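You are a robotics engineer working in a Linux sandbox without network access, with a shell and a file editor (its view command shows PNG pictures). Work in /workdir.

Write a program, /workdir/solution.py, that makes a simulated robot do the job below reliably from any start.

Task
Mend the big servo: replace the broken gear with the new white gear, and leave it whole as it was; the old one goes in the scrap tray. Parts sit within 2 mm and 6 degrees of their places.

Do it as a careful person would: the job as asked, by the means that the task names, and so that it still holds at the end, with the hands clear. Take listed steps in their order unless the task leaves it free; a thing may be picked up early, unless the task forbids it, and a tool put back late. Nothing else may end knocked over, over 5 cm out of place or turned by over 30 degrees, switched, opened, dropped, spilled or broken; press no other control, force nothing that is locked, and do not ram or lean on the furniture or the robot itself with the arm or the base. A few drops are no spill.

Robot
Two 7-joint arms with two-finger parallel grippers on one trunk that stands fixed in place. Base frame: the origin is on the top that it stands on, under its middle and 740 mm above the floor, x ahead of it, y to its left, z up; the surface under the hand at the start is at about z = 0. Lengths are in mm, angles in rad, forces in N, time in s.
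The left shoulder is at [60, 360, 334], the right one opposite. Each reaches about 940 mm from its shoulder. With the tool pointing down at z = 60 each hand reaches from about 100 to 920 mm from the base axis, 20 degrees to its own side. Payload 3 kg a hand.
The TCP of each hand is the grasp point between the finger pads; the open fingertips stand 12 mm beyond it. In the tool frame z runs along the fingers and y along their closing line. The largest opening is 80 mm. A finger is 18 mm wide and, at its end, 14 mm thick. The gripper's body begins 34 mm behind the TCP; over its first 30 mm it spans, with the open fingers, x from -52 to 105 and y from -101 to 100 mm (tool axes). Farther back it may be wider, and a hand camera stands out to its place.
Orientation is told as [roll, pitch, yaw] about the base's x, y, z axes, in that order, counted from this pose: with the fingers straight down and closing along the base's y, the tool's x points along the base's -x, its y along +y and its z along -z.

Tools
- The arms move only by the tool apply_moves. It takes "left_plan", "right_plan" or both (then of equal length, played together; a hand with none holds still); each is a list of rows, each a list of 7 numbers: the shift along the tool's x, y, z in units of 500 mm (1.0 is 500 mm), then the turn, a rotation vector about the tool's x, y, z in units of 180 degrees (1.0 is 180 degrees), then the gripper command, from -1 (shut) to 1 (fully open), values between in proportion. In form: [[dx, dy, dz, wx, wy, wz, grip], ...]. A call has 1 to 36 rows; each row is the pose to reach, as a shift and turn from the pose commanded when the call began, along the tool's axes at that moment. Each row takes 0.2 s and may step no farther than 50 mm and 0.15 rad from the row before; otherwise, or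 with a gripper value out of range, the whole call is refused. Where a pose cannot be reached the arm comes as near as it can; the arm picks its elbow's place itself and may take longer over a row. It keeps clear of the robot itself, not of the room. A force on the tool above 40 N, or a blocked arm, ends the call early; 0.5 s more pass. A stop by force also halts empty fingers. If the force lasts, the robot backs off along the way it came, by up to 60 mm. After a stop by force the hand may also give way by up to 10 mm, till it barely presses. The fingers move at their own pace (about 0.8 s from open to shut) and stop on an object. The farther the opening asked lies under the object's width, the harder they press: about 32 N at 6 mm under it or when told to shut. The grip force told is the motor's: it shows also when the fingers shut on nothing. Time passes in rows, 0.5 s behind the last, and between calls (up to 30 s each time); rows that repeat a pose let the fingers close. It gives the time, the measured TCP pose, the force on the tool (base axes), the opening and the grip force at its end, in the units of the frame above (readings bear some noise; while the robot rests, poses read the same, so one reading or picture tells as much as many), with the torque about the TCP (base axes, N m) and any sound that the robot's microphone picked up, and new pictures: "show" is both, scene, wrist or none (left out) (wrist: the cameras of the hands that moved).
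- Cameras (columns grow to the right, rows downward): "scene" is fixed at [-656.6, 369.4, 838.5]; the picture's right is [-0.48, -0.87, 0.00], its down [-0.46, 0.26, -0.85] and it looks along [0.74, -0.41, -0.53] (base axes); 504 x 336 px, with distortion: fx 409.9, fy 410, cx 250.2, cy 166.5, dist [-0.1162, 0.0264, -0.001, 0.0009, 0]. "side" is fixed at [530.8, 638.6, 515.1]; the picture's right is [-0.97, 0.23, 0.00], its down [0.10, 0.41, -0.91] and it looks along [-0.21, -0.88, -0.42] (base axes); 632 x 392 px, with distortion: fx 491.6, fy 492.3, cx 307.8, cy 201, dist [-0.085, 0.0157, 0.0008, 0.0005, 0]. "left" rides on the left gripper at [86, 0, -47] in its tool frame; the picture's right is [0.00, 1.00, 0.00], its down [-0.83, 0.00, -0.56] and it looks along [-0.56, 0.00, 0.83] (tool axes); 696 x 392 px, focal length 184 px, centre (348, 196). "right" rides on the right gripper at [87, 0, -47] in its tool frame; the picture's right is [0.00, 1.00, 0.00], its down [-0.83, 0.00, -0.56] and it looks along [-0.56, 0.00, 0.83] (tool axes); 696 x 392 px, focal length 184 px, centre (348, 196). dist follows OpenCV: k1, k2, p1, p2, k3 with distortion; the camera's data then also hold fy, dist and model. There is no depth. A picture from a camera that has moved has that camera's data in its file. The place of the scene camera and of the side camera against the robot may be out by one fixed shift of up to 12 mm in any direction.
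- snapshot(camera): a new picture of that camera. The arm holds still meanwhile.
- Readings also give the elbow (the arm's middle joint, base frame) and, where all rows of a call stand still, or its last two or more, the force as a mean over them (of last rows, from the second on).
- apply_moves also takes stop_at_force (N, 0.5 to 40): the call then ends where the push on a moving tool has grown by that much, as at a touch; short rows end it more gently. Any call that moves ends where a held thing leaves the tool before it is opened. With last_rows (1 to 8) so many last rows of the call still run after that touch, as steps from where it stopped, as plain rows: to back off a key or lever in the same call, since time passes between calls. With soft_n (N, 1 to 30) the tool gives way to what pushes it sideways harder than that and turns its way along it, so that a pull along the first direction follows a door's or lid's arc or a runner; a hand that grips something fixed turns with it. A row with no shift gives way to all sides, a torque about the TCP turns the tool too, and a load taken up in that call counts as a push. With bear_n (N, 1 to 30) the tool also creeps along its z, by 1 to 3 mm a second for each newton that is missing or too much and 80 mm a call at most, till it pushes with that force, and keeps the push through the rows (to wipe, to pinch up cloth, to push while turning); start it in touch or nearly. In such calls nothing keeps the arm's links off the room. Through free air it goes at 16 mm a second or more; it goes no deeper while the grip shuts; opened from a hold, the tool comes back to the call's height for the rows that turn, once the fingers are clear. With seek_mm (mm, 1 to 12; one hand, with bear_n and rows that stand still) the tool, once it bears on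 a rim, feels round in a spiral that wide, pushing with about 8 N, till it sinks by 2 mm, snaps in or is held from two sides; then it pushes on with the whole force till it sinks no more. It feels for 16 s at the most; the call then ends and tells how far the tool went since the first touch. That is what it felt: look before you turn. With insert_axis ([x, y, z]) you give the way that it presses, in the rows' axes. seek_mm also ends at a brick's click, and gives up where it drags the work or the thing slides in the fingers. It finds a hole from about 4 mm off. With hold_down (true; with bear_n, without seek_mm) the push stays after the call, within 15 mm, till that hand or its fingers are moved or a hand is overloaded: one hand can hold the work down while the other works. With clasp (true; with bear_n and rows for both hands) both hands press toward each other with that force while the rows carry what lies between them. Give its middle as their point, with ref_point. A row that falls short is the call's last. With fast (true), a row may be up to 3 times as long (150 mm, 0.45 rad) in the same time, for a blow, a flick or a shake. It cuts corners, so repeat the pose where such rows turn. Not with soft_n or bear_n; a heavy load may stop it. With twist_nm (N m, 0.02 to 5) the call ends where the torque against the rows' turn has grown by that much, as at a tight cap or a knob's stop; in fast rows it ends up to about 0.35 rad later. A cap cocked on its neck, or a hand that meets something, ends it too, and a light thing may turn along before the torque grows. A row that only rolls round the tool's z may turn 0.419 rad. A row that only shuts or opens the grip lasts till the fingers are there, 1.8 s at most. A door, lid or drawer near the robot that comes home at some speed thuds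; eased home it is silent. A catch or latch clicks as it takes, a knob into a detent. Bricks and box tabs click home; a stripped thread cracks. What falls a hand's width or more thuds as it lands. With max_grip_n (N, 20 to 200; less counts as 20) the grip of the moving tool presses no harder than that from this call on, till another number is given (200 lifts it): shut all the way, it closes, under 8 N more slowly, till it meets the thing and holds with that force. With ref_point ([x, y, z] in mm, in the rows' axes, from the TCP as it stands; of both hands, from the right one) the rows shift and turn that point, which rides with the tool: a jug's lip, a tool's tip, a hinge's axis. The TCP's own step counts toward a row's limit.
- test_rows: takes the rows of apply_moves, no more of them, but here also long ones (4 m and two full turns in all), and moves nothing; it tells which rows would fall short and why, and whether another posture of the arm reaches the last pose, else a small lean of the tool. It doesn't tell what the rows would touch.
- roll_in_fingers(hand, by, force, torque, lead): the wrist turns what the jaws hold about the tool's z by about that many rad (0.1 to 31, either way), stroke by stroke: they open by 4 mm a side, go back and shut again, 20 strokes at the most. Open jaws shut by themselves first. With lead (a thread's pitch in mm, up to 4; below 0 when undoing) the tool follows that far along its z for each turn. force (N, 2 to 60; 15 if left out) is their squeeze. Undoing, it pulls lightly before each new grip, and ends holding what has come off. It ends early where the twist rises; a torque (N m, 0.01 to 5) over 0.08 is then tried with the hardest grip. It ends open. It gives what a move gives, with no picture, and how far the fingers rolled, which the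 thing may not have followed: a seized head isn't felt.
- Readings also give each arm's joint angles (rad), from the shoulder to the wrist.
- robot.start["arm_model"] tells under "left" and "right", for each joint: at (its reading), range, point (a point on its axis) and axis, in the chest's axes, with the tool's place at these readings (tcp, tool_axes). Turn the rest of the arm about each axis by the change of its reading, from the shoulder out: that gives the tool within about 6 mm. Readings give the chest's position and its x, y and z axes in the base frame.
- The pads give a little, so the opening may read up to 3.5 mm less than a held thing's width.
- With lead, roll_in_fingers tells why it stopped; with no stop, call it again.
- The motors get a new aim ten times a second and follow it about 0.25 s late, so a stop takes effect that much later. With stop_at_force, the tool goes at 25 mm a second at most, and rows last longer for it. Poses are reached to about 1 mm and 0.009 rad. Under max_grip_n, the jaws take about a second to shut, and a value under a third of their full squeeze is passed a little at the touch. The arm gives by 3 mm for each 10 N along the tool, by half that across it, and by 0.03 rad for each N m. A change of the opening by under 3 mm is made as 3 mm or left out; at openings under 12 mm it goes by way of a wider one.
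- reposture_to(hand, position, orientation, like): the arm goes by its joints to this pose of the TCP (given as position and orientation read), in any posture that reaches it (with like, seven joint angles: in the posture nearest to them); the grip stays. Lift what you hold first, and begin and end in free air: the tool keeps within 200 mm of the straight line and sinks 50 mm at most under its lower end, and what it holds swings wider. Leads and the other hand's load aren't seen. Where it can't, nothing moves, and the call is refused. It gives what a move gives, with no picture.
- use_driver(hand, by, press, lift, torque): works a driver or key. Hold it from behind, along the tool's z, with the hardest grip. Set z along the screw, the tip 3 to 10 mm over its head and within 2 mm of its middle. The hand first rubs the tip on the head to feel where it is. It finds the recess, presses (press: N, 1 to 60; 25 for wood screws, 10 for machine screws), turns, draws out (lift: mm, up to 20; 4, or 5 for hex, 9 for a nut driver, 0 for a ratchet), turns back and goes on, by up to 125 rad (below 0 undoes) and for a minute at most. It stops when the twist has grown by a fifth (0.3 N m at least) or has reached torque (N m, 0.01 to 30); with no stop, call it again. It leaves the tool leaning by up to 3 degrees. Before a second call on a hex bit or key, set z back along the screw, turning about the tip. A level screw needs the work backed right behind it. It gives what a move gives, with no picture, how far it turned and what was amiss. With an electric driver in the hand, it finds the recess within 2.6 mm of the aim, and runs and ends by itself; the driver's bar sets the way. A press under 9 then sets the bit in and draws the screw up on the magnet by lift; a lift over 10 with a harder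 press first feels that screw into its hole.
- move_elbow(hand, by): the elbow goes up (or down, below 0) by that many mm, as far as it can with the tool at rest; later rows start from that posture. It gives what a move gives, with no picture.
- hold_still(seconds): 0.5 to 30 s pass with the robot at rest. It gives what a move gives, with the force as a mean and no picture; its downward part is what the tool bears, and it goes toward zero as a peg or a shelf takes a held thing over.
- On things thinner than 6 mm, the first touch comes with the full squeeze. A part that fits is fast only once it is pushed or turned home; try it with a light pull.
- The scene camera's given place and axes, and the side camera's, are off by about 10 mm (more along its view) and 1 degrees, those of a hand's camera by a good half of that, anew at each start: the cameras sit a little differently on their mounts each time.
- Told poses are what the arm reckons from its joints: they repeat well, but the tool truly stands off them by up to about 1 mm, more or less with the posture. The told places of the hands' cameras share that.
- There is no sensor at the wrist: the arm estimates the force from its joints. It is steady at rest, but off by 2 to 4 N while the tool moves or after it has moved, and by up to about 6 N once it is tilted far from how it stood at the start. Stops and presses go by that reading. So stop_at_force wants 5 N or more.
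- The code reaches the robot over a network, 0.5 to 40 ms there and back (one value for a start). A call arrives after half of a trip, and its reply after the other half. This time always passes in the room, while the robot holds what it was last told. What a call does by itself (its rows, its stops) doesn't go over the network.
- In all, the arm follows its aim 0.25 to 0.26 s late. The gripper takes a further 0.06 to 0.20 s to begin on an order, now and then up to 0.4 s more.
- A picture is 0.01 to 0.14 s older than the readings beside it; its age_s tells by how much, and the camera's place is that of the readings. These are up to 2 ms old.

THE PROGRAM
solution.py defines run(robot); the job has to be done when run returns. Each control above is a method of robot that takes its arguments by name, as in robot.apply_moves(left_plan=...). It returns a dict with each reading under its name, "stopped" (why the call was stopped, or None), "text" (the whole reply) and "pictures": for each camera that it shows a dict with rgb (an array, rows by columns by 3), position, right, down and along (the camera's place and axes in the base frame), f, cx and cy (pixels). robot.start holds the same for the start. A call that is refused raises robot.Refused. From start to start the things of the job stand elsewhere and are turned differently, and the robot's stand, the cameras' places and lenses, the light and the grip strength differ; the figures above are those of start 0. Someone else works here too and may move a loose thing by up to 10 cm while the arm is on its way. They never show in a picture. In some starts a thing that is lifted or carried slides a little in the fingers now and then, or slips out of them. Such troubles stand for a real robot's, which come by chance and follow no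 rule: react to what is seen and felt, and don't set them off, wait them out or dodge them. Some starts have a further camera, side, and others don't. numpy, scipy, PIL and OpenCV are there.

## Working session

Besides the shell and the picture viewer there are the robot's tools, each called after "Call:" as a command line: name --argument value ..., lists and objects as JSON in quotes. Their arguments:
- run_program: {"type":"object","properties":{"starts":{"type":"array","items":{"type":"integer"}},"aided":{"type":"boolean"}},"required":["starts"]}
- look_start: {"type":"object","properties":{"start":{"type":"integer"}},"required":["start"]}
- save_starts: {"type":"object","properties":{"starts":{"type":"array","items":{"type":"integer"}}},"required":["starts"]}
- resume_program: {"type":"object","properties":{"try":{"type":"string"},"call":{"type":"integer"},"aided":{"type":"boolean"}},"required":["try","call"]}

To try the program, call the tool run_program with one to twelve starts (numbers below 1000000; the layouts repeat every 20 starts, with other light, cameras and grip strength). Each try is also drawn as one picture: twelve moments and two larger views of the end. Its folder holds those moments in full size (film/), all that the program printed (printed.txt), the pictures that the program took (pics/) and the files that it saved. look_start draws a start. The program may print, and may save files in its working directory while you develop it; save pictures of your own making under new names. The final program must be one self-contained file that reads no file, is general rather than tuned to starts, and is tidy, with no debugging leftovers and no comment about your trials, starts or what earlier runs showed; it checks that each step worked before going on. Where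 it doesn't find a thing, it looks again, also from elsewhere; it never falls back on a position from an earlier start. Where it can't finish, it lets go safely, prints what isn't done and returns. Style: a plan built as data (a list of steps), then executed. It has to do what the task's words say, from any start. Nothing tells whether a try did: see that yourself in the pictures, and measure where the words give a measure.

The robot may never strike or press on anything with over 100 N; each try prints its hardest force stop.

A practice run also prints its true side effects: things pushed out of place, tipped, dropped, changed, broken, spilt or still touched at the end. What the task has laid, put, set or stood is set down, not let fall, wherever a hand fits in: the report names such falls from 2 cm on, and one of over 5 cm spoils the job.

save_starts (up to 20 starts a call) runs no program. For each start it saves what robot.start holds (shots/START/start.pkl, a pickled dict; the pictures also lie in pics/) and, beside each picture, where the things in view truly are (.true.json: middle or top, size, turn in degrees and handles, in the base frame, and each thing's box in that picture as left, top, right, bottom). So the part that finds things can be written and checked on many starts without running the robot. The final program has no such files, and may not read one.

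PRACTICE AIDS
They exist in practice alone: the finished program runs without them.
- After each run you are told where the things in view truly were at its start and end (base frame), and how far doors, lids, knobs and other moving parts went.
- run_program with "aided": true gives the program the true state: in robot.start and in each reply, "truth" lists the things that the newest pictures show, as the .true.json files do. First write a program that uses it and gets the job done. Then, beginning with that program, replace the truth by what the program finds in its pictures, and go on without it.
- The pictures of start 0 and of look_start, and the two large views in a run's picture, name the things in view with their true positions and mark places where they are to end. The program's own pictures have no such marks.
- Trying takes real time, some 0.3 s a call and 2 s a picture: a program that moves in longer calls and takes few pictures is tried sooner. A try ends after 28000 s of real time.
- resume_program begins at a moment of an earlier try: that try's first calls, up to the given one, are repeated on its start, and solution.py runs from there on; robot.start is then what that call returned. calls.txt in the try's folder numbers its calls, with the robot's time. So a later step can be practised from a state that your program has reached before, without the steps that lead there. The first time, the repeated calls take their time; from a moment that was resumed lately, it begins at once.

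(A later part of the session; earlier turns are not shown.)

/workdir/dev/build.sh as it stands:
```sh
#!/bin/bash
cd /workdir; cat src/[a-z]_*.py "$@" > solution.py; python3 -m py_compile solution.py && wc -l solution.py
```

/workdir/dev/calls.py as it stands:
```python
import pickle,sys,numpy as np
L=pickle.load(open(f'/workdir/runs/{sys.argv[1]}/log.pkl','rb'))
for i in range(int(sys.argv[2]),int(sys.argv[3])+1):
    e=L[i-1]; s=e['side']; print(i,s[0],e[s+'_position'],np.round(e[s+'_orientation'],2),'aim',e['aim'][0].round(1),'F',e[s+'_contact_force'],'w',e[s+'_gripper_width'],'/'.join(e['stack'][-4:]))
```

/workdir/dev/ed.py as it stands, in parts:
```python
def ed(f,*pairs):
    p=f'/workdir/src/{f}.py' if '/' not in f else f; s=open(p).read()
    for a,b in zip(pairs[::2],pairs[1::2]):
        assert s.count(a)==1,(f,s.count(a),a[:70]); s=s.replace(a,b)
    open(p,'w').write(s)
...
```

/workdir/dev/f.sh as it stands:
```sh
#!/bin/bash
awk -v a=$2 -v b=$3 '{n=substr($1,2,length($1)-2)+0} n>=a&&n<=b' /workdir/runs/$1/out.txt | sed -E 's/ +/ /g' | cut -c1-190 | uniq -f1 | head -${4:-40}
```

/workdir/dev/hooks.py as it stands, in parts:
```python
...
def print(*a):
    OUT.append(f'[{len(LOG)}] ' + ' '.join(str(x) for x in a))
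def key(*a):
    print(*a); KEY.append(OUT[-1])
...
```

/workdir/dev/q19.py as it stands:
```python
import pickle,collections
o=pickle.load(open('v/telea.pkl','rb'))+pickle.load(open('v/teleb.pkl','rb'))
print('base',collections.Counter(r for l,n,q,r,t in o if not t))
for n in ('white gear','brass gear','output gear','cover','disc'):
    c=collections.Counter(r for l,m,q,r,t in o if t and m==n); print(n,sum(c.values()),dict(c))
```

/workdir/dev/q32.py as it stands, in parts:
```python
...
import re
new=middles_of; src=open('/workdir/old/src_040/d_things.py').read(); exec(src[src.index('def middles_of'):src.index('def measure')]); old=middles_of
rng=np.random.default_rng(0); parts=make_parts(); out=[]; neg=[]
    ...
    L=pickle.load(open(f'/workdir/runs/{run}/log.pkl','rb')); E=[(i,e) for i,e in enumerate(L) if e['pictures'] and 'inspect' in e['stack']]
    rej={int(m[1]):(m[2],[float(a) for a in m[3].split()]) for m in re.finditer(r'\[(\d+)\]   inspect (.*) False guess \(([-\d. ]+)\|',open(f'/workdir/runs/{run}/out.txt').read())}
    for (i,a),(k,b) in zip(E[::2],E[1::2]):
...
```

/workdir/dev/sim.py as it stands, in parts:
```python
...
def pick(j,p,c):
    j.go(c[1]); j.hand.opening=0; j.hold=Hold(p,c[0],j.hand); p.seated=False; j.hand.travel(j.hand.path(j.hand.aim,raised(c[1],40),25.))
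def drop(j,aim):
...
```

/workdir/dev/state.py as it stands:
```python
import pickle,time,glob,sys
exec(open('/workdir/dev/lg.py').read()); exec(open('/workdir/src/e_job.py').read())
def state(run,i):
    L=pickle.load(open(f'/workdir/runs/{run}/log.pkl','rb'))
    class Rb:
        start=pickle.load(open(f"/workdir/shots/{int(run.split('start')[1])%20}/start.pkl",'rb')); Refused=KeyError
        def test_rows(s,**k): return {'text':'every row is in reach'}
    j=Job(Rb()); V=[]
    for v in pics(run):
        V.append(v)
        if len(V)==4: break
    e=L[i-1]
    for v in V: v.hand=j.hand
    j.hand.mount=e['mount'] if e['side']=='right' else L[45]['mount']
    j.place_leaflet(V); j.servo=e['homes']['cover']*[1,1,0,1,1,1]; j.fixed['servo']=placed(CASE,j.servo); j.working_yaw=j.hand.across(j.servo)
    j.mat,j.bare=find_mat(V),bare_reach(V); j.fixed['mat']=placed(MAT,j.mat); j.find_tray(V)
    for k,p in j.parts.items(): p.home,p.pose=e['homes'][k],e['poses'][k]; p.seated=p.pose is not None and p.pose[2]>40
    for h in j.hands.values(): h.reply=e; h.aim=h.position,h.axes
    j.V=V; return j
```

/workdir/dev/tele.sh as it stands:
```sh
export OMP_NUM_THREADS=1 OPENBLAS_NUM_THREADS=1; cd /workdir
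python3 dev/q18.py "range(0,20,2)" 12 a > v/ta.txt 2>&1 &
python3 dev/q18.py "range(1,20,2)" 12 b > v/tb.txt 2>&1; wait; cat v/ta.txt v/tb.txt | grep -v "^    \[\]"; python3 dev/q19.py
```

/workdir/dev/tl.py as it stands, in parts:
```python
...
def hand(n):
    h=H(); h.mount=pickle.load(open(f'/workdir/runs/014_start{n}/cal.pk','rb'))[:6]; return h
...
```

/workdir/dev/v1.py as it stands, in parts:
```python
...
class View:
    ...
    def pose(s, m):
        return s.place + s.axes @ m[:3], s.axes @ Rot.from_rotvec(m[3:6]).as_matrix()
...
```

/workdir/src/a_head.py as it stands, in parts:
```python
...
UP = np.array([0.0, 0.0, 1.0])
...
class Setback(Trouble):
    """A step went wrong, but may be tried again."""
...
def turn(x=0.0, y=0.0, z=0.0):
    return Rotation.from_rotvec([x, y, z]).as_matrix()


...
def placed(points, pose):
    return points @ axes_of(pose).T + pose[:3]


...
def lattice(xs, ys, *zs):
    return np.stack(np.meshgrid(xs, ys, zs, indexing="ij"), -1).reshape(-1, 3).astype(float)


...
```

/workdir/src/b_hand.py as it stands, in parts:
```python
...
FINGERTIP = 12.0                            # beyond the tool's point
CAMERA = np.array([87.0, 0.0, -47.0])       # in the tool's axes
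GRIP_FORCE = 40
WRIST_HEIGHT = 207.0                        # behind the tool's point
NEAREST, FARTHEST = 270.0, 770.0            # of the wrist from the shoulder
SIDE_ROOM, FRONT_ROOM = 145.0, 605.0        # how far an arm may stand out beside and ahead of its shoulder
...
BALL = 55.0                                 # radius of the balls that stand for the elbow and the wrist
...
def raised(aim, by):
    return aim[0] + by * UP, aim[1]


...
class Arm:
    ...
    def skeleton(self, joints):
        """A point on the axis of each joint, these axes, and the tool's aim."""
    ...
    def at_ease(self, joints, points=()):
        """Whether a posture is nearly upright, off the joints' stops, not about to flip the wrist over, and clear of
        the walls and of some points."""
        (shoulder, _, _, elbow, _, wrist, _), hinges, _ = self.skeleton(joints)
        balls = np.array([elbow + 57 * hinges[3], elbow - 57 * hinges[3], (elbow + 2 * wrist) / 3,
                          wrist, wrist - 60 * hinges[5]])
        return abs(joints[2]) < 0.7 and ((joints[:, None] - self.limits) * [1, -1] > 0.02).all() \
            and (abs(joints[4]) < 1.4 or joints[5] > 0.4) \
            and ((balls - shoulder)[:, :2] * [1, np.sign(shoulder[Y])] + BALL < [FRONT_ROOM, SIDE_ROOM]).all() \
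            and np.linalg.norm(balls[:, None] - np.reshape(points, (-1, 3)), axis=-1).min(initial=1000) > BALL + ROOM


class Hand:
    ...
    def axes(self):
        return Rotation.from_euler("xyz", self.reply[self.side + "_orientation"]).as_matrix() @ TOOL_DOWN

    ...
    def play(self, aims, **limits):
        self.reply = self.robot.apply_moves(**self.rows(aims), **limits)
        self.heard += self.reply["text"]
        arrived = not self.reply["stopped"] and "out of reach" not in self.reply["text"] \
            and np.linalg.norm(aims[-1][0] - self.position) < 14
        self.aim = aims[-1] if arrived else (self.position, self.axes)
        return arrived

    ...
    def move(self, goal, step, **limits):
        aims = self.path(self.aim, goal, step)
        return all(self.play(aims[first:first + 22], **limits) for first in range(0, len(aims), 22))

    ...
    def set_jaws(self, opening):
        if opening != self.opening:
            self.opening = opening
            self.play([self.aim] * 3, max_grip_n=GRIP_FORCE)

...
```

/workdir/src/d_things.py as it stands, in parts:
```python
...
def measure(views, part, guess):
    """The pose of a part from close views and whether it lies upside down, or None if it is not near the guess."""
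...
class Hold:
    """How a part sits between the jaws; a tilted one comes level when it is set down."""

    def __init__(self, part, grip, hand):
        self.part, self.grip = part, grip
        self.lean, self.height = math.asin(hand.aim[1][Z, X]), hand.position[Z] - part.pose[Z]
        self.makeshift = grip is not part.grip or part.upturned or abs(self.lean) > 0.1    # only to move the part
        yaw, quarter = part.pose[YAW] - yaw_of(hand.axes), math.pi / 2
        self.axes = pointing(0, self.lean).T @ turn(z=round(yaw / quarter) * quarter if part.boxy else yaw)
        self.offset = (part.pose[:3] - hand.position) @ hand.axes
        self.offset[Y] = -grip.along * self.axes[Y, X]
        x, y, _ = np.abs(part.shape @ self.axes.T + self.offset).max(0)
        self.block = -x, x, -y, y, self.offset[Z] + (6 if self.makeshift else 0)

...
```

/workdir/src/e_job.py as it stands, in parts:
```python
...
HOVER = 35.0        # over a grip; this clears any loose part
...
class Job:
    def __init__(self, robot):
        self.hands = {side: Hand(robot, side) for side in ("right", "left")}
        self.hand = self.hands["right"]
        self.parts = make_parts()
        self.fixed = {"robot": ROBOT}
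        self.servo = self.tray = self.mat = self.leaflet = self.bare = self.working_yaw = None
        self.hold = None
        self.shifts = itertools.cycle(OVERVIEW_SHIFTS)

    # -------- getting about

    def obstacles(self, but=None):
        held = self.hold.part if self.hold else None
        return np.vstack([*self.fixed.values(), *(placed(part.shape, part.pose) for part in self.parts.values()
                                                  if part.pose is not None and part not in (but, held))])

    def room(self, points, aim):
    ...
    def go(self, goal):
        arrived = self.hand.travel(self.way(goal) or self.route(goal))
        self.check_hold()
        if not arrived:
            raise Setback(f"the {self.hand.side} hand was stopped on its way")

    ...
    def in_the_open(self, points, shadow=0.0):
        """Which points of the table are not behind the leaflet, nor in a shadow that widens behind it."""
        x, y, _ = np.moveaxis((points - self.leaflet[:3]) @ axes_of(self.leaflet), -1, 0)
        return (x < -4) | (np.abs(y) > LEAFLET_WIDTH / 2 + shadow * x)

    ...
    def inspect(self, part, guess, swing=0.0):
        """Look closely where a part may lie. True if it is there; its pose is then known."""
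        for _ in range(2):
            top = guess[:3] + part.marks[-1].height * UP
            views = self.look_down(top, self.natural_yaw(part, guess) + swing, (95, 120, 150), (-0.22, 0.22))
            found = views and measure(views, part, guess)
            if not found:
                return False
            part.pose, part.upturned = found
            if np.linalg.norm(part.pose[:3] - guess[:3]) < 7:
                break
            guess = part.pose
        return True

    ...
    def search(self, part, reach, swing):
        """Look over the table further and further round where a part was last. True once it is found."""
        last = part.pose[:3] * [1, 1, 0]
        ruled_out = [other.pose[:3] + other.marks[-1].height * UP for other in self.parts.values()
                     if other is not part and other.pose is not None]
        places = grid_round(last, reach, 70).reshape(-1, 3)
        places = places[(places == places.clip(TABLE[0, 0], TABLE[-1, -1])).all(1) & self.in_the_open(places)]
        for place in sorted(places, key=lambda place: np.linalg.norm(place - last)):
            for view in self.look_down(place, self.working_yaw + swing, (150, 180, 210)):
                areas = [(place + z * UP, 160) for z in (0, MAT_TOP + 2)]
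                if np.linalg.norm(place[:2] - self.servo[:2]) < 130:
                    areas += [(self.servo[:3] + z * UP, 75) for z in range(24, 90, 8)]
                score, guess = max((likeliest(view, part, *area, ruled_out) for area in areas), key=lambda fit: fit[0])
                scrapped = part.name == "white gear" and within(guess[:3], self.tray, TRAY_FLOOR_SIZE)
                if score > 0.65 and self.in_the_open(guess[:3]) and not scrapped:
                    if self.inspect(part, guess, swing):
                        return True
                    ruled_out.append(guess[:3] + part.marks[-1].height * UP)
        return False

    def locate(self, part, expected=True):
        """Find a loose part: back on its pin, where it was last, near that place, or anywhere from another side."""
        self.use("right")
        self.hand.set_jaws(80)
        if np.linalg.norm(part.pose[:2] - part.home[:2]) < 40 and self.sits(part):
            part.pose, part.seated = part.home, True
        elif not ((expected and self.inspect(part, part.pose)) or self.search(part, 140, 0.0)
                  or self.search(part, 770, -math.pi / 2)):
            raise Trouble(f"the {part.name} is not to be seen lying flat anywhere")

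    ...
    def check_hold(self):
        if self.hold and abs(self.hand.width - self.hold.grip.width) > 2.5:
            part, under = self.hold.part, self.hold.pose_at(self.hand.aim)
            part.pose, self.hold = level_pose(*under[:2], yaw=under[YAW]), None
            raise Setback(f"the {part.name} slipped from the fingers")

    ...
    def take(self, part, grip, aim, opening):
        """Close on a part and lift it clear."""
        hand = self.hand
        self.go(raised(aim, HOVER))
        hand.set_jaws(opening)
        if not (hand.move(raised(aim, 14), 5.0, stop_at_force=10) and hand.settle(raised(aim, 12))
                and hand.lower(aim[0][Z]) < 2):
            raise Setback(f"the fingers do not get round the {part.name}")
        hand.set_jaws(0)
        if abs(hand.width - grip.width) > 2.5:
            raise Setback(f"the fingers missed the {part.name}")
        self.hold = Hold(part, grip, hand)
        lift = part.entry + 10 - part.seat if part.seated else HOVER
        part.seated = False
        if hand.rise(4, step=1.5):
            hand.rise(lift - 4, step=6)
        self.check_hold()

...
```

```bash
cd /workdir; cp -r src old/src_042; cat dev/ed.py; cat > /tmp/p1.py <<'E'
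exec(open('dev/ed.py').read())
ed('b_hand',
'''CAMERA = np.array([87.0, 0.0, -47.0])       # in the tool's axes
''',
'''CAMERA = np.array([87.0, 0.0, -47.0])       # in the tool's axes
CORNERS = np.vstack([lattice((-52, 52), (-101, 101), -34), lattice(105, (-35, 35), -34)])   # of the gripper's body
''',
'''        (shoulder, _, _, elbow, _, wrist, _), hinges, _ = self.skeleton(joints)
''',
'''        (shoulder, _, _, elbow, _, wrist, _), hinges, (position, axes) = self.skeleton(joints)
''',
'''                          wrist, wrist - 60 * hinges[5]])
''',
'''                          wrist, wrist - 60 * hinges[5]])
        outward = np.array([1, np.sign(shoulder[Y]), 0])
        outline = np.vstack([balls + BALL * outward, position + CORNERS @ axes.T])
''',
'''            and ((balls - shoulder)[:, :2] * [1, np.sign(shoulder[Y])] + BALL < [FRONT_ROOM, SIDE_ROOM]).all() \\
''',
'''            and (((outline - shoulder) * outward)[:, :2] < [FRONT_ROOM, SIDE_ROOM]).all() \\
''')
ed('e_job',
'''            found = views and measure(views, part, guess)
            if not found:
                return False
''',
'''            found = views and measure(views, part, guess)
            if not found or any(np.linalg.norm(other.pose[:3] - found[0][:3]) < 12
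                                for other in self.others(part) if not other.seated):
                return False
''',
'''        ruled_out = [other.pose[:3] + other.marks[-1].height * UP for other in self.parts.values()
                     if other is not part and other.pose is not None]
''',
'''        ruled_out = [other.pose[:3] + other.marks[-1].height * UP for other in self.others(part)]
''',
'''.all(1) & self.in_the_open(places)]''', '''.all(1) & self.in_the_open(places, 1.2)]''',
'''self.search(part, 770, -math.pi / 2)''', '''self.search(part, 280, -math.pi / 2)''',
'''near that place, or anywhere from another side."""''', '''near that place, or farther off from another side."""''',
'''    def obstacles(self, but=None):
        held = self.hold.part if self.hold else None
        return np.vstack([*self.fixed.values(), *(placed(part.shape, part.pose) for part in self.parts.values()
                                                  if part.pose is not None and part not in (but, held))])
''',
'''    def others(self, *parts):
        """All but the given parts, as far as it is known where they lie."""
        return [other for other in self.parts.values() if other.pose is not None and other not in parts]

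    def obstacles(self, but=None):
        lying = self.others(but, self.hold and self.hold.part)
        return np.vstack([*self.fixed.values(), *(placed(part.shape, part.pose) for part in lying)])
''')
E
python3 /tmp/p1.py; dev/build.sh dev/hooks.py; awk 'length>120' src/*.py; time bash dev/tele.sh | tail -12
```

```text
def ed(f,*pairs):
    p=f'/workdir/src/{f}.py' if '/' not in f else f; s=open(p).read()
    for a,b in zip(pairs[::2],pairs[1::2]):
        assert s.count(a)==1,(f,s.count(a),a[:70]); s=s.replace(a,b)
    open(p,'w').write(s)
def cut(f,a,b,new):
    p=f'/workdir/src/{f}.py'; s=open(p).read(); i=s.index(a); j=s.index(b,i) if b else len(s)
    open(p,'w').write(s[:i]+new+s[j:])
1435 solution.py
9 {'dis': (280, -100), 'cov': (80, 163), 'out': (280, 320), 'bra': (280, 60), 'bro': (149, -211), 'whi': (238, 190)}
11 {'dis': (140, 140), 'cov': (154, -69), 'out': (360, 100), 'bra': (340, 0), 'bro': (318, -134), 'whi': (288, 239)}
13 {'dis': (440, -240), 'cov': (148, 105), 'out': (480, -300), 'bra': (380, -200), 'bro': (189, -119), 'whi': (288, 238)}
15 {'dis': (300, -80), 'cov': (148, 105), 'out': (360, 100), 'bra': (200, -60), 'bro': (241, -186), 'whi': (288, 239)}
17 {'dis': (300, -100), 'cov': (400, 263), 'out': (300, 40), 'bra': (280, 320), 'bro': (192, -243), 'whi': (237, 189)}
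19 {'dis': (140, 140), 'cov': (154, -69), 'out': (340, -40), 'bra': (380, -220), 'bro': (292, -140), 'whi': (287, 239)}
base Counter({'ok': 100})
white gear 0 {}
brass gear 240 {'ok': 190, 'L-0.3ok': 2, 'R-0.2ok': 11, 'R-0.3ok': 8, 'Lok': 15, 'LLok': 5, 'L+0.7ok': 1, 'R+0.7ok': 4, 'R+0.4ok': 2, 'R+0.5ok': 2}
output gear 240 {'ok': 213, 'Lok': 11, 'R+0.4ok': 3, 'R-0.2ok': 10, 'R-0.3ok': 3}
cover 240 {'ok': 152, 'R3ok': 26, 'Lok': 25, 'R+0.73ok': 4, 'R2ok': 23, 'R-0.2ok': 1, 'R-0.22ok': 2, 'R1ok': 3, 'Rok': 3, 'R1R1ok': 1}
disc 240 {'ok': 206, 'R-0.2ok': 7, 'R+0.7ok': 7, 'Lok': 11, 'R-0.3ok': 4, 'R+0.4ok': 2, 'L-0.3ok': 1, 'R+0.5ok': 2}
real	3m26.917s
user	6m18.924s
sys	0m0.736s
```

```bash
cd /workdir; dev/f.sh 042_start224 480 615 40; python3 dev/calls.py 042_start224 536 541
```

```text
[482] SLID gear cover [-0.6 -0.1 10.8 0. ] -> [ 0.4 0.6 51.4 0. ] tilt 0 tcp [254.0, 50.4, 115.4] w 38.4 put_on/feel_on/settle/move/play/play
[483] DROP gear cover [253.9 50.4 118. ] put_on/feel_on/settle
[483] setback: the cover slipped from the fingers
[489] mark [0.4 0.8 0. ] 1.03
[489] sits cover True true (253 33 49 | 0 -90)
[506] STOP stopped in row 8 (right hand): the held thing left the tool [252.8, 49.7, 119.7] put_on/fetch/take/rise/move/play/play
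[506] SLID gear cover [0.4 0. 8.1 0. ] -> [ 1.7 5.8 48.7 6.7] tilt 20 tcp [252.8, 49.7, 119.7] w 0.0 put_on/fetch/take/rise/move/play/play
[506] setback: the cover slipped from the fingers
[512] sits cover False true (249 31 49 | 20 -83)
[516] inspect cover False guess (252.9 32.4 0.0 | 0 0 90.3) true (249 31 49 | 20 -83)
[526] inspect cover True (244.6 31.2 59.1 | 0 0 96.8) true (249 31 49 | 20 -83)
[540] setback: the fingers missed the cover
[546] sits cover False true (249 29 49 | 20 -83)
[550] inspect cover True (244.6 30.0 59.1 | 0 0 96.8) true (249 29 49 | 20 -83)
[565] setback: the fingers missed the cover
[570] sits cover False true (250 28 49 | 19 -83)
[574] inspect cover True (245.3 28.5 59.6 | 0 0 96.6) true (250 28 49 | 19 -83)
[589] setback: the fingers missed the cover
[595] sits cover False true (250 27 49 | 19 -83)
[599] inspect cover True (245.3 27.9 59.3 | 0 0 96.4) true (250 27 49 | 19 -83)
[614] setback: the fingers missed the cover
[614] Stopped: too many setbacks. Not done: put the cover back; put the disc back; see that the broken gear is still in the tray; clear the hands
536 r [242.5, 48.3, 89.1] [0.   0.   1.68] aim [242.5  48.3  91.3] F [0.3, 1.1, 2.4] w 43.5 rise/move/play/play
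537 r [242.3, 48.3, 86.4] [0.   0.   1.68] aim [242.5  48.3  89.2] F [0.4, 0.8, 2.7] w 43.5 rise/move/play/play
538 r [242.4, 48.3, 85.4] [0.   0.   1.68] aim [242.5  48.3  87.1] F [1.2, 0.8, 2.5] w 43.5 rise/move/play/play
539 r [242.2, 48.7, 83.7] [0.   0.   1.68] aim [242.5  48.3  85. ] F [1.0, 1.6, 2.4] w 43.5 rise/move/play/play
540 r [244.2, 50.2, 86.7] [-0.   -0.    1.69] aim [242.5  48.3  83.4] F [2.9, 4.7, 5.2] w 34.8 take/set_jaws/play/play
541 r [244.8, 50.1, 87.5] [-0.01 -0.    1.69] aim [242.5  48.3  83.4] F [0.0, 1.3, -0.3] w 48.3 recover/set_jaws/play/play
```

```bash
cd /workdir; for d in runs/02[4-7]_* runs/03[2-5]_* runs/04[01]_*; do [ -f $d/out.txt ] || continue; grep -H -B3 -A4 'slipped from' $d/out.txt | grep -E 'slipped|SLID|inspect|sits' | sed -E 's/ +/ /g; s/runs\///; s/\/out.txt//; s/guess \([^)]*\)//; s/SLID (.*) \[.*\] -> \[.*\] tilt/SLID \1 tilt/; s/\/(go|rise|move)\/.*//' | grep -E 'SLID|slipped' | cut -c1-140 | grep SLID; done
```

```text
024_start18-[58] SLID servo disc tilt 0 tcp [259.8, -100.3, 38.8] w 0.0 take_off/set_down
025_start104-[207] SLID brass gear tilt 0 tcp [420.2, -280.1, 31.4] w 0.0 take_off/set_down
026_start134-[58] SLID servo disc tilt 0 tcp [374.7, -290.3, 39.6] w 7.5 take_off/set_down
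027_start118-[256] SLID brass gear tilt 0 tcp [246.0, 115.0, 71.7] w 0.0 put_on
032_start121-[591] SLID servo disc tilt 0 tcp [380.1, -261.2, 38.9] w 0.0 put_on
032_start125-[243] SLID white gear tilt 19 tcp [284.3, 184.6, 49.5] w 0.0 put_on
033_start130-[291] SLID output gear tilt 0 tcp [359.9, 160.2, 49.1] w 0.0 put_on/fetch/take
033_start132-[245] SLID white gear tilt 0 tcp [370.3, -247.8, 55.4] w 0.0 put_on
033_start135-[324] SLID output gear tilt 0 tcp [360.1, 99.2, 50.5] w 0.0 put_on/fetch/take
033_start135-[352] SLID output gear tilt 0 tcp [293.0, 62.3, 98.8] w 0.0 put_on
035_start174-[466] SLID servo disc tilt 180 tcp [398.8, -289.7, 48.9] w 0.0 put_on
040_start191-[91] SLID gear cover tilt 0 tcp [139.6, -60.1, 59.2] w 0.0 take_off/set_down
040_start312-[53] SLID servo disc tilt 0 tcp [358.5, -250.0, 49.4] w 32.5 take_off/set_down
040_start312-[54] SLID servo disc tilt 0 tcp [419.2, -255.4, 49.1] w 0.0 take_off/set_down
```

```bash
cd /workdir; cat > /tmp/p2.py <<'E'
exec(open('dev/ed.py').read())
ed('e_job',
'''        hand = self.hand
        self.go(raised(aim, HOVER))
        hand.set_jaws(opening)
''',
'''        hand = self.hand
        lift = max(part.entry + 10 - part.pose[Z], HOVER) if part.pose[Z] > 40 else HOVER
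        askew = part.pose[Z] > 40 and not part.seated
        part.seated = False
        self.go(raised(aim, HOVER))
        hand.set_jaws(opening)
''',
'''        if abs(hand.width - grip.width) > 2.5:
            raise Setback(f"the fingers missed the {part.name}")
        self.hold = Hold(part, grip, hand)
        lift = part.entry + 10 - part.seat if part.seated else HOVER
        part.seated = False
''',
'''        if not -2.5 < hand.width - grip.width < (7 if askew else 2.5):
            raise Setback(f"the fingers missed the {part.name}")
        self.hold = Hold(part, grip, hand, askew)
''',
'''        if self.hold and abs(self.hand.width - self.hold.grip.width) > 2.5:''',
'''        if self.hold and self.hand.width < self.hold.grip.width - 2.5:''')
ed('d_things',
'''    def __init__(self, part, grip, hand):
        self.part, self.grip = part, grip''',
'''    def __init__(self, part, grip, hand, askew):
        self.part, self.grip = part, grip''',
'''        self.makeshift = grip is not part.grip or part.upturned or abs(self.lean) > 0.1    # only to move the part
''',
'''        self.makeshift = askew or grip is not part.grip or part.upturned or abs(self.lean) > 0.1   # only to move it
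''')
E
grep -n "lift = part.entry" src/e_job.py; python3 - <<'E'
for n,seat,entry in (('disc',79,86),('cover',48,86),('output',62,70.5),('brass',57.5,70.5),('broken',53,70.5)): print(n,entry+10-seat)
E
```

```text
307:        lift = part.entry + 10 - part.seat if part.seated else HOVER
disc 17
cover 48
output 18.5
brass 23.0
broken 27.5
```

```bash
cd /workdir; python3 - <<'E'
s=open('/tmp/p2.py').read()
s=s.replace("""        lift = max(part.entry + 10 - part.pose[Z], HOVER) if part.pose[Z] > 40 else HOVER
        askew = part.pose[Z] > 40 and not part.seated
        part.seated = False
""","""        lift = part.entry + 10 - part.seat if part.seated else HOVER
        askew = not part.seated and part.pose[Z] > 40   # it has fallen on the servo
        part.seated = False                             # so it is looked for if this fails
""")
open('/tmp/p2.py','w').write(s)
E
python3 /tmp/p2.py; sed -i 's/Hold(p,c\[0\],j.hand)/Hold(p,c[0],j.hand,False)/' dev/sim.py; grep -n "Hold(" dev/*.py | head; cat > dev/cock.py <<'E'

# ======== practice: let parts fall back on the servo ========
import random
_take = Job.take
DONE = []
def take(self, part, grip, aim, opening):
    was = part.seated
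    _take(self, part, grip, aim, opening)
    if was and part.name in COCK and part.name not in DONE:
        DONE.append(part.name)
        rnd = random.Random(int(self.rec.start['pictures']['right']['rgb'].sum()) + len(DONE))
        h = self.hand; a = rnd.uniform(0, 6.28); d = rnd.uniform(2, 9)
        h.move((h.aim[0] + [d * math.cos(a), d * math.sin(a), 0], turn(z=rnd.uniform(-.1, .1)) @ h.aim[1]), 5.0)
        h.opening = grip.width + 7; h.play([h.aim] * 2); h.opening = 0; h.play([h.aim] * 3)
        key('   DROP', part.name, round(d, 1), round(math.degrees(a)))
        self.check_hold()
Job.take = take
COCK = ('cover', 'disc')
E
dev/build.sh dev/hooks.py dev/cock.py; awk 'length>120' src/*.py
```

```text
dev/q11.py:14:        put(pos,A); j.hold=Hold(p,g,h); put(pos+45*UP,A); h.opening=0
dev/q13.py:10:        put(pos,A); j.hold=Hold(p,g,h); up=pos+(p.entry+10-p.seat)*UP; put(up,A); h.opening=0
dev/sim.py:14:    j.go(c[1]); j.hand.opening=0; j.hold=Hold(p,c[0],j.hand,False); p.seated=False; j.hand.travel(j.hand.path(j.hand.aim,raised(c[1],40),25.))
1454 solution.py
```

Call:
run_program --starts '[240,241,242,243,244,245,246,247]' --aided true

```text
start 240: the program ran to its end; ended at 341 s after 357 calls; force stops 0; side effects: none; picture: runs/043_start240/film.png
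truly, at the start (base frame, mm): white gear middle [265.0, 83.0, 11.0], turned -77.0 degrees; gear cover middle [253.0, -50.0, 63.0], turned -90.0 degrees; servo disc middle [253.0, -67.0, 84.0], turned -90.0 degrees; scrap tray top [108.0, -111.0, 4.0], turned 113.0 degrees; servo leaflet middle [563.0, -43.0, 133.0], turned -73.0 degrees
truly, at the end (base frame, mm): white gear middle [265.0, 83.0, 11.0], turned -77.0 degrees; brass gear middle [253.0, -48.0, 63.0], turned -90.0 degrees; output gear middle [253.0, -67.0, 74.0], turned -84.0 degrees; gear cover middle [123.0, 179.0, 15.0], turned -89.0 degrees; servo disc middle [380.0, -140.0, 5.0], turned 45.0 degrees; scrap tray top [107.0, -111.0, 4.0], turned 113.0 degrees; number six rib middle [487.0, 383.0, 18.0], turned -180.0 degrees; number three rib middle [454.0, 376.0, 18.0], turned 180.0 degrees
calls 267 cpu 12 setbacks 7 | [262]   let go (120.0 163.0 8.8 | 0 0 90.1)

start 241: the program ran to its end; ended at 501 s after 556 calls; force stops 0; side effects: none; picture: runs/043_start241/film.png
truly, at the start (base frame, mm): white gear middle [263.0, 184.0, 11.0], turned -80.0 degrees; gear cover middle [253.0, 50.0, 63.0], turned -90.0 degrees; servo disc middle [253.0, 33.0, 84.0], turned -90.0 degrees; scrap tray top [256.0, -77.0, 4.0], turned 177.0 degrees; number six rib middle [487.0, 483.0, 18.0], turned -180.0 degrees; number three rib middle [454.0, 476.0, 18.0], turned 180.0 degrees; servo leaflet middle [539.0, 26.0, 133.0], turned -98.0 degrees; number eight rib middle [421.0, 487.0, 18.0], turned -180.0 degrees; number one rib middle [388.0, 471.0, 18.0], turned 180.0 degrees; number five rib middle [355.0, 480.0, 18.0], turned -180.0 degrees; number nine rib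 middle [322.0, 489.0, 18.0], turned -180.0 degrees; number two rib middle [289.0, 474.0, 18.0], turned -180.0 degrees; number seven rib middle [256.0, 485.0, 18.0], turned -180.0 degrees
truly, at the end (base frame, mm): black gear middle [253.0, 52.0, 53.0], turned -92.0 degrees; white gear middle [263.0, 184.0, 11.0], turned -80.0 degrees; brass gear middle [253.0, 52.0, 63.0], turned -93.0 degrees; output gear middle [253.0, 33.0, 74.0], turned -84.0 degrees; ball bearing middle [253.0, 33.0, 70.0], turned -84.0 degrees; gear cover middle [87.0, 163.0, 15.0], turned 58.0 degrees; servo disc middle [419.0, -299.0, 5.0], turned -180.0 degrees; scrap tray top [256.0, -77.0, 4.0], turned 177.0 degrees
calls 346 cpu 22 setbacks 8 | [343]   let go (89.1 174.7 9.1 | 0 0 -121.1)

start 242: the program ran to its end; ended at 200 s after 236 calls; force stops 0; side effects: none; picture: runs/043_start242/film.png
truly, at the start (base frame, mm): white gear middle [196.0, 133.0, 16.0], turned -105.0 degrees; gear cover middle [203.0, 0.0, 63.0], turned -90.0 degrees; servo disc middle [203.0, -17.0, 84.0], turned -90.0 degrees; scrap tray top [296.0, 29.0, 4.0], turned -60.0 degrees; servo leaflet middle [520.0, -20.0, 133.0], turned -75.0 degrees; number six rib middle [437.0, 433.0, 18.0], turned -180.0 degrees; number three rib middle [404.0, 426.0, 18.0], turned 180.0 degrees; number eight rib middle [371.0, 437.0, 18.0], turned -180.0 degrees; number one rib middle [338.0, 421.0, 18.0], turned 180.0 degrees; scrap tray middle [296.0, 29.0, 10.0], turned -60.0 degrees; number five rib middle [305.0, 430.0, 18.0], turned -180.0 degrees
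truly, at the end (base frame, mm): white gear middle [196.0, 133.0, 16.0], turned -105.0 degrees; gear cover middle [203.0, 0.0, 63.0], turned -90.0 degrees; servo disc middle [253.0, -18.0, 5.0], turned 169.0 degrees; scrap tray top [296.0, 29.0, 4.0], turned -60.0 degrees
calls 153 cpu 12 setbacks 6 | : take the disc off; take the cover off; take the output gear off; take the brass gear off; put the broken gear in the tray; put the white gear on; put the brass gear back; put the output gear back; put the cover back; put the disc back; see that the broken gear is still in the tray; clear the hands

start 243: the program ran to its end; ended at 410 s after 413 calls; force stops 0; side effects: none; picture: runs/043_start243/film.png
truly, at the start (base frame, mm): white gear middle [258.0, 193.0, 11.0], turned -97.0 degrees; gear cover middle [253.0, 50.0, 63.0], turned -90.0 degrees; servo disc middle [253.0, 33.0, 84.0], turned -90.0 degrees; scrap tray top [229.0, -176.0, 4.0], turned -102.0 degrees; servo leaflet middle [535.0, 104.0, 133.0], turned -81.0 degrees; number three rib middle [454.0, 476.0, 18.0], turned 180.0 degrees; number six rib middle [487.0, 483.0, 18.0], turned -180.0 degrees; number one rib middle [388.0, 471.0, 18.0], turned 180.0 degrees; number eight rib middle [421.0, 487.0, 18.0], turned -180.0 degrees; scrap tray middle [229.0, -176.0, 10.0], turned -102.0 degrees; number five rib middle [355.0, 480.0, 18.0], turned -180.0 degrees; number nine rib middle [322.0, 489.0, 18.0], turned -180.0 degrees
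truly, at the end (base frame, mm): black gear middle [253.0, 52.0, 53.0], turned -77.0 degrees; white gear middle [258.0, 193.0, 11.0], turned -97.0 degrees; brass gear middle [253.0, 52.0, 63.0], turned -78.0 degrees; output gear middle [253.0, 33.0, 74.0], turned -88.0 degrees; ball bearing middle [253.0, 33.0, 70.0], turned -89.0 degrees; gear cover middle [517.0, -282.0, 15.0], turned -90.0 degrees; servo disc middle [341.0, -100.0, 5.0], turned 45.0 degrees; scrap tray top [228.0, -178.0, 4.0], turned -102.0 degrees
calls 311 cpu 16 setbacks 7 | [309]   let go (520.1 -297.0 6.6 | 0 0 90.3)

start 244: the program ran to its end; ended at 502 s after 531 calls; force stops 0; side effects: none; picture: runs/043_start244/film.png
truly, at the start (base frame, mm): white gear middle [265.0, 225.0, 11.0], turned -60.0 degrees; gear cover middle [253.0, 50.0, 63.0], turned -90.0 degrees; servo disc middle [253.0, 33.0, 84.0], turned -90.0 degrees; scrap tray top [313.0, -121.0, 4.0], turned -91.0 degrees; servo leaflet middle [544.0, 106.0, 133.0], turned -105.0 degrees; number three rib middle [454.0, 476.0, 18.0], turned 180.0 degrees; number six rib middle [487.0, 483.0, 18.0], turned -180.0 degrees; number eight rib middle [421.0, 487.0, 18.0], turned -180.0 degrees; number one rib middle [388.0, 471.0, 18.0], turned 180.0 degrees; number five rib middle [355.0, 480.0, 18.0], turned -180.0 degrees; number nine rib middle [322.0, 489.0, 18.0], turned -180.0 degrees; number two rib middle [289.0, 474.0, 18.0], turned -180.0 degrees; number seven rib middle [256.0, 485.0, 18.0], turned -180.0 degrees; number four rib middle [223.0, 478.0, 18.0], turned -180.0 degrees
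truly, at the end (base frame, mm): white gear middle [265.0, 225.0, 11.0], turned -60.0 degrees; gear cover middle [253.0, 50.0, 63.0], turned -90.0 degrees; servo disc middle [407.0, 44.0, 17.0], turned -153.0 degrees; scrap tray top [313.0, -121.0, 4.0], turned -91.0 degrees; servo leaflet middle [544.0, 106.0, 133.0], turned -105.0 degrees
calls 335 cpu 51 setbacks 3 | : take the disc off; take the cover off; take the output gear off; take the brass gear off; put the broken gear in the tray; put the white gear on; put the brass gear back; put the output gear back; put the cover back; put the disc back; see that the broken gear is still in the tray; clear the hands

start 245: the program ran to its end; ended at 346 s after 403 calls; force stops 0; side effects: none; picture: runs/043_start245/film.png
truly, at the start (base frame, mm): white gear middle [228.0, 162.0, 11.0], turned -97.0 degrees; gear cover middle [253.0, 0.0, 63.0], turned -90.0 degrees; servo disc middle [253.0, -17.0, 84.0], turned -90.0 degrees; scrap tray top [173.0, -208.0, 4.0], turned -80.0 degrees; servo leaflet middle [531.0, -56.0, 133.0], turned -104.0 degrees; number six rib middle [487.0, 433.0, 18.0], turned -180.0 degrees; scrap tray middle [173.0, -208.0, 10.0], turned -80.0 degrees; number three rib middle [454.0, 426.0, 18.0], turned -180.0 degrees
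truly, at the end (base frame, mm): black gear middle [253.0, 2.0, 53.0], turned -90.0 degrees; white gear middle [228.0, 162.0, 11.0], turned -97.0 degrees; brass gear middle [253.0, 2.0, 63.0], turned -90.0 degrees; output gear middle [253.0, -17.0, 74.0], turned -88.0 degrees; ball bearing middle [253.0, -17.0, 70.0], turned -88.0 degrees; gear cover middle [381.0, 44.0, 15.0], turned 150.0 degrees; servo disc middle [161.0, 120.0, 5.0], turned -90.0 degrees; scrap tray top [173.0, -208.0, 4.0], turned -80.0 degrees; number six rib middle [487.0, 433.0, 18.0], turned -180.0 degrees
calls 306 cpu 11 setbacks 7 | [301]   let go (365.3 48.6 5.5 | 0 0 -30.2)

start 246: the program ran to its end; ended at 196 s after 205 calls; force stops 0; side effects: none; picture: runs/043_start246/film.png
truly, at the start (base frame, mm): white gear middle [257.0, 199.0, 11.0], turned -99.0 degrees; gear cover middle [253.0, 50.0, 63.0], turned -90.0 degrees; servo disc middle [253.0, 33.0, 84.0], turned -90.0 degrees; scrap tray top [273.0, -93.0, 4.0], turned -106.0 degrees; servo leaflet middle [518.0, -78.0, 133.0], turned -71.0 degrees; number six rib middle [487.0, 483.0, 18.0], turned -180.0 degrees; number three rib middle [454.0, 476.0, 18.0], turned 180.0 degrees; number eight rib middle [421.0, 487.0, 18.0], turned -180.0 degrees; number one rib middle [388.0, 471.0, 18.0], turned 180.0 degrees; number five rib middle [355.0, 480.0, 18.0], turned -180.0 degrees; scrap tray middle [273.0, -93.0, 10.0], turned -106.0 degrees; number nine rib middle [322.0, 489.0, 18.0], turned -180.0 degrees; number two rib middle [289.0, 474.0, 18.0], turned -180.0 degrees; number seven rib middle [256.0, 485.0, 18.0], turned -180.0 degrees; number four rib middle [223.0, 478.0, 18.0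], turned -180.0 degrees
truly, at the end (base frame, mm): white gear middle [257.0, 199.0, 11.0], turned -99.0 degrees; gear cover middle [253.0, 50.0, 63.0], turned -90.0 degrees; servo disc middle [342.0, 65.0, 5.0], turned -128.0 degrees; scrap tray top [273.0, -93.0, 4.0], turned -106.0 degrees
calls 131 cpu 11 setbacks 6 | : take the disc off; take the cover off; take the output gear off; take the brass gear off; put the broken gear in the tray; put the white gear on; put the brass gear back; put the output gear back; put the cover back; put the disc back; see that the broken gear is still in the tray; clear the hands

start 247: the program ran to its end; ended at 749 s after 794 calls; force stops 0; side effects: none; picture: runs/043_start247/film.png
truly, at the start (base frame, mm): white gear middle [232.0, 224.0, 15.0], turned -97.0 degrees; gear cover middle [253.0, 50.0, 63.0], turned -90.0 degrees; servo disc middle [253.0, 33.0, 84.0], turned -90.0 degrees; scrap tray top [289.0, -88.0, 4.0], turned 107.0 degrees; servo leaflet middle [527.0, -9.0, 133.0], turned -87.0 degrees; number six rib middle [487.0, 483.0, 18.0], turned -180.0 degrees; number three rib middle [454.0, 476.0, 18.0], turned 180.0 degrees; number eight rib middle [421.0, 487.0, 18.0], turned -180.0 degrees; number one rib middle [388.0, 471.0, 18.0], turned 180.0 degrees
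truly, at the end (base frame, mm): white gear middle [253.0, 33.0, 58.0], turned -99.0 degrees; gear cover middle [253.0, 50.0, 63.0], turned -90.0 degrees; servo disc middle [253.0, 33.0, 84.0], turned -91.0 degrees; broken gear middle [289.0, -87.0, 9.0], turned -117.0 degrees; scrap tray top [289.0, -88.0, 4.0], turned 107.0 degrees
calls 617 cpu 19 setbacks 2 | [617] The servo is mended.
```

```bash
cd /workdir; for s in 240 242 243; do echo "== $s"; grep -E 'STOP|setback|Stopped|>> [^h]|DROP|Search|inspect|sits|took|lower left|let go' runs/043_start$s/out.txt | sed -E 's/ +/ /g; s/\(the readings are from after the stop\)//' | cut -c1-130 | sed -n 2,34p; done
```

```text
== 240
[71] took disc right w 33.0 [-0.1 0. 13.3]
[74] DROP disc 8.4 177
[74] setback: the disc slipped from the fingers
[80] sits disc False true (102 0 0 | 0 27)
[84] inspect disc False guess (244.9 -66.8 0.0 | 0 0 89.9) true (102 0 0 | 0 27)
[94] inspect disc True (102.4 0.1 0.0 | 0 0 72.5) true (102 0 0 | 0 27)
[115] took disc right w 33.2 [ 4.6 0. 14.1]
[125] let go (379.9 -140.3 0.3 | 0 0 89.8)
[130] inspect disc True (380.0 -140.2 0.4 | 0 0 89.7) true (379 -140 0 | 0 45)
[144] took disc right w 33.2 [ 0.1 0. 14.2]
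[153] lower left 2.1 [ 379.8 -139.7 16.3] [-0.2 0.7 3.9]
[155] let go (379.7 -139.8 2.1 | 0 0 89.7)
[160] inspect disc True (380.2 -140.0 0.1 | 0 0 89.7) true (380 -140 0 | 0 45)
[175] took cover right w 31.5 [17.2 -0. 24.7]
[178] DROP cover 7.6 261
[178] setback: the cover slipped from the fingers
[185] sits cover False true (251 -78 49 | 21 -77)
[189] inspect cover False guess (254.0 -74.7 0.0 | 0 0 94.4) true (251 -78 49 | 21 -77)
[199] inspect cover True (245.9 -76.7 62.0 | 0 0 103.9) true (251 -78 49 | 21 -77)
[216] took cover right w 34.2 [17.8 -0. 25.2]
[222] lower left 9.2 [ 380.2 -239.2 34.5] [1.8 2.3 4. ]
[222] setback: something is in the way of the cover
[229] lower left 9.1 [ 400.2 -319.4 34.5] [1.8 1.5 3.6]
[229] setback: something is in the way of the cover
[235] lower left 9.3 [ 420. -219.6 34.5] [-1.1 1.8 0.2]
[235] setback: something is in the way of the cover
[242] lower left 8.9 [ 339.6 -218.9 34.3] [ 0.5 1.6 -2.8]
[242] setback: something is in the way of the cover
[250] lower left 8.9 [119.9 141.5 34.3] [ 0.6 -0.3 1.3]
[250] setback: something is in the way of the cover
[250] Stopped: too many setbacks. Not done: take the cover off; take the output gear off; take the brass gear off; put the broken 
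[257] lower left 8.8 [119.2 180.9 34.1] [-0.4 0.5 0.9]
[260] lower left 8.8 [119.3 181.1 34.2] [-0.8 -0.1 1.5]
== 242
[60] took disc right w 33.0 [ 0.4 0. 14.3]
[63] DROP disc 2.6 360
[63] setback: the disc slipped from the fingers
[69] sits disc False true (215 -16 70 | 35 -104)
[73] inspect disc False guess (205.9 -17.3 0.0 | 0 0 85.5) true (215 -16 70 | 35 -104)
[83] inspect disc True (218.2 -16.1 79.9 | 0 0 72.1) true (215 -16 70 | 35 -104)
[95] setback: the fingers missed the disc
[101] sits disc False true (253 -18 0 | 180 169)
[105] inspect disc False guess (218.2 -16.1 79.9 | 0 0 72.1) true (253 -18 0 | 180 169)
[111] inspect disc True (253.3 -18.0 0.4 | 0 0 76.9) true (253 -18 0 | 180 169)
[115] setback: no hand gets at the disc
[122] inspect disc True (252.8 -18.1 0.1 | 0 0 80.1) true (253 -18 0 | 180 169)
[126] setback: no hand gets at the disc
[133] inspect disc True (253.2 -17.9 -0.1 | 0 0 76.7) true (253 -18 0 | 180 169)
[140] setback: no hand gets at the disc
[147] inspect disc True (253.0 -18.2 0.5 | 0 0 78.7) true (253 -18 0 | 180 169)
[151] setback: no hand gets at the disc
[151] Stopped: too many setbacks. Not done: take the disc off; take the cover off; take the output gear off; take the brass gear o
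== 243
[52] took disc right w 33.0 [-0.2 0. 13.6]
[55] DROP disc 6.6 251
[55] setback: the disc slipped from the fingers
[61] sits disc False true (279 -100 0 | 180 -164)
[65] inspect disc False guess (250.8 26.9 0.0 | 0 0 86.5) true (279 -100 0 | 180 -164)
[85] inspect disc True (278.7 -100.1 0.2 | 0 0 105.8) true (279 -100 0 | 180 -164)
[102] took disc right w 32.5 [ 0.3 -0. 13.3]
[144] let go (340.1 -100.3 0.2 | 0 0 118.7)
[153] inspect disc True (339.8 -99.4 0.4 | 0 0 133.8) true (340 -100 0 | 0 89)
[167] took disc right w 33.0 [ 0. 0. 14.]
[176] let go (340.8 -99.9 0.3 | 0 0 89.8)
[181] inspect disc True (340.7 -99.7 0.6 | 0 0 89.9) true (341 -100 0 | 0 45)
[201] took cover right w 31.4 [17.8 -0. 24.5]
[204] DROP cover 6.6 276
[204] setback: the cover slipped from the fingers
[211] sits cover False true (259 28 47 | 28 -92)
[215] inspect cover False guess (254.5 26.1 0.0 | 0 0 93.5) true (259 28 47 | 28 -92)
[225] inspect cover True (266.5 30.7 60.8 | 0 0 89.6) true (259 28 47 | 28 -92)
[240] setback: the fingers missed the cover
[247] sits cover False true (256 26 49 | 20 -99)
[251] inspect cover True (261.3 26.9 59.3 | 0 0 80.5) true (256 26 49 | 20 -99)
[264] took cover right w 34.2 [17.2 -0. 24.5]
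[267] STOP 6 (right hand): the force on the tool changed by as much as was asked [419.9, -279.8, 34.3] take_off/fetch/set_down/mov
[273] lower left 6.9 [ 419.7 -280.1 31.4] [ 0.9 -0.1 0.4]
[273] setback: something is in the way of the cover
[281] lower left 6.8 [ 479.8 -299.9 31.4] [-1.2 0.1 0.6]
[281] setback: something is in the way of the cover
[288] lower left 6.8 [ 379.9 -239.8 31.5] [0.6 1.2 0.2]
[288] setback: something is in the way of the cover
[296] lower left 6.9 [ 360.1 -200.1 32.3] [ 0. 1.1 -1.7]
[296] setback: something is in the way of the cover
[296] Stopped: too many setbacks. Not done: take the cover off; take the output gear off; take the brass gear off; put the broken 
[304] lower left 6.8 [ 519.6 -279.9 31.4] [-0.3 0.4 0.2]
```

```bash
cd /workdir; for s in 241 244 245 246 247; do echo "== $s"; grep -E 'STOP|setback|Stopped|>> [^h]|DROP|Search|inspect|took|lower left' runs/043_start$s/out.txt | sed -E 's/ +/ /g; s/\(the readings are from after the stop\)//; s/guess \([^)]*\)//' | cut -c1-110 | sed -n 3,40p | awk '/something is in the way/{n++; if(n>1) next} /lower left/{if(n>0) next} {print}' | head -17; done
```

```text
== 241
[62] DROP disc 4.3 232
[62] setback: the disc slipped from the fingers
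[72] inspect disc False  true (254 -21 0 | 155 86)
[84] inspect disc True (253.8 -22.5 6.7 | 0 0 87.0) true (254 -21 0 | 155 86)
[88] setback: no hand gets at the disc
[96] inspect disc True (254.0 -22.7 7.1 | 0 0 87.8) true (254 -21 0 | 155 86)
[118] took disc left w 32.8 [-5.8 -0. 14.9]
[130] lower left 0.1 [361.1 119.9 16.2] [ 1.6 -1.2 -0.6]
[139] inspect disc True (357.2 120.1 0.3 | 0 0 -178.4) true (358 120 0 | 180 -179)
[156] took disc right w 32.8 [-0. 0. 14.5]
[201] inspect disc True (359.7 -58.0 -0.1 | 0 0 -0.7) true (360 -58 0 | 0 89)
[218] took disc right w 32.9 [-0.1 0. 14.4]
[234] inspect disc True (418.8 -299.6 0.0 | 0 0 90.1) true (419 -299 0 | 0 -180)
[248] took cover right w 31.3 [16.9 -0. 24.8]
[251] DROP cover 3.3 336
[251] setback: the cover slipped from the fingers
[261] inspect cover False  true (256 23 51 | 29 -118)
== 244
[59] DROP disc 3.3 216
[59] setback: the disc slipped from the fingers
[69] inspect disc False  true (67 25 0 | 180 -76)
[80] inspect disc True (67.2 25.4 0.1 | 0 0 104.1) true (67 25 0 | 180 -76)
[101] took disc right w 32.4 [-7.4 -0. 15.1]
[118] inspect disc True (438.8 -239.9 0.8 | 0 0 32.6) true (439 -240 0 | 180 -147)
[133] setback: the fingers missed the disc
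[141] inspect disc False  true (369 -305 0 | 180 -143)
[151] inspect disc True (368.4 -303.9 0.5 | 0 0 36.6) true (369 -305 0 | 180 -143)
[168] took disc right w 32.9 [-0.1 0. 14.2]
[173] STOP stopped in row 14 (right hand): the held thing left the tool [304.7, -0.2, 219.8] take_off/fetch/tu
[177] setback: the disc slipped from the fingers
[186] inspect disc False  true (407 44 -3 | 90 -153)
[220] >> Search disc 140 False
[326] inspect disc False  true (407 44 -3 | 90 -153)
[326] >> Search disc 280 False
[326] Stopped: the disc is not to be seen lying flat anywhere. Not done: take the disc off; take the cover off
== 245
[66] DROP disc 7.9 136
[66] setback: the disc slipped from the fingers
[77] inspect disc False  true (244 -9 72 | 17 -87)
[83] inspect disc True (243.0 -8.0 80.3 | 0 0 95.7) true (244 -9 72 | 17 -87)
[100] took disc right w 32.7 [-0.2 -0. 13.3]
[108] lower left 3.0 [160.3 120. 16.4] [-0.3 -0.7 3.6]
[115] inspect disc True (162.7 118.1 0.4 | 0 0 88.5) true (162 118 0 | 0 -91)
[135] took disc right w 33.1 [ 0. -0. 14.7]
[149] inspect disc True (160.8 119.6 1.0 | 0 0 90.0) true (161 120 0 | 0 -90)
[166] took cover right w 31.5 [17.6 -0. 23.2]
[169] DROP cover 4.7 20
[169] setback: the cover slipped from the fingers
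[179] inspect cover False  true (260 -18 43 | 29 -105)
[189] inspect cover True (267.5 -16.9 60.4 | 0 0 78.5) true (260 -18 43 | 29 -105)
[204] lower left 3.2 [270.6 0.3 87.8] [-2.5 2.8 1.2]
[204] setback: the fingers do not get round the cover
[214] inspect cover True (267.5 -17.2 61.0 | 0 0 78.5) true (260 -18 43 | 29 -104)
== 246
[60] DROP disc 6.6 357
[60] setback: the disc slipped from the fingers
[70] inspect disc False  true (342 65 0 | 0 -128)
[80] inspect disc True (341.2 64.9 0.4 | 0 0 96.6) true (342 65 0 | 0 -128)
[84] setback: no hand gets at the disc
[92] inspect disc True (341.3 64.8 -0.3 | 0 0 96.4) true (342 65 0 | 0 -128)
[96] setback: no hand gets at the disc
[103] inspect disc True (341.3 64.9 -0.3 | 0 0 96.5) true (342 65 0 | 0 -128)
[107] setback: no hand gets at the disc
[114] inspect disc True (341.1 65.0 -0.5 | 0 0 96.5) true (342 65 0 | 0 -128)
[118] setback: no hand gets at the disc
[125] inspect disc True (341.2 64.6 1.0 | 0 0 96.5) true (342 65 0 | 0 -128)
[129] setback: no hand gets at the disc
[129] Stopped: too many setbacks. Not done: take the disc off; take the cover off; take the output gear off; t
== 247
[69] DROP disc 4.8 95
[69] setback: the disc slipped from the fingers
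[79] inspect disc False  true (248 45 73 | 15 -94)
[89] inspect disc True (246.7 46.7 79.2 | 0 0 88.2) true (248 45 73 | 15 -94)
[106] took disc right w 33.0 [-0.2 0. 13.9]
[114] lower left 2.2 [139.8 140.4 16.1] [-1. 1. 1.5]
[122] inspect disc True (142.3 138.5 0.2 | 0 0 117.6) true (142 138 0 | 0 -62)
[136] took disc right w 33.0 [ 0.3 0. 13.5]
[150] inspect disc True (139.8 140.2 0.8 | 0 0 118.5) true (140 140 0 | 0 -61)
[168] took cover right w 31.6 [17.2 -0. 23.4]
[171] DROP cover 7.5 170
[171] setback: the cover slipped from the fingers
[181] inspect cover False  true (94 82 0 | 0 -177)
[184] MOVED servo disc [140.0, 140.0, 5.0] -> [156.0, 197.0, 5.0] tilt 0 tcp [145.5, 129.0, 77.2] take_off/fet
[187] inspect cover True (93.5 82.2 1.4 | 0 0 2.9) true (94 82 0 | 0 -177)
[205] took cover right w 31.4 [17.6 -0. 24.4]
[221] inspect cover True (153.5 -68.6 0.6 | 0 0 147.2) true (153 -69 0 | 0 -32)
```

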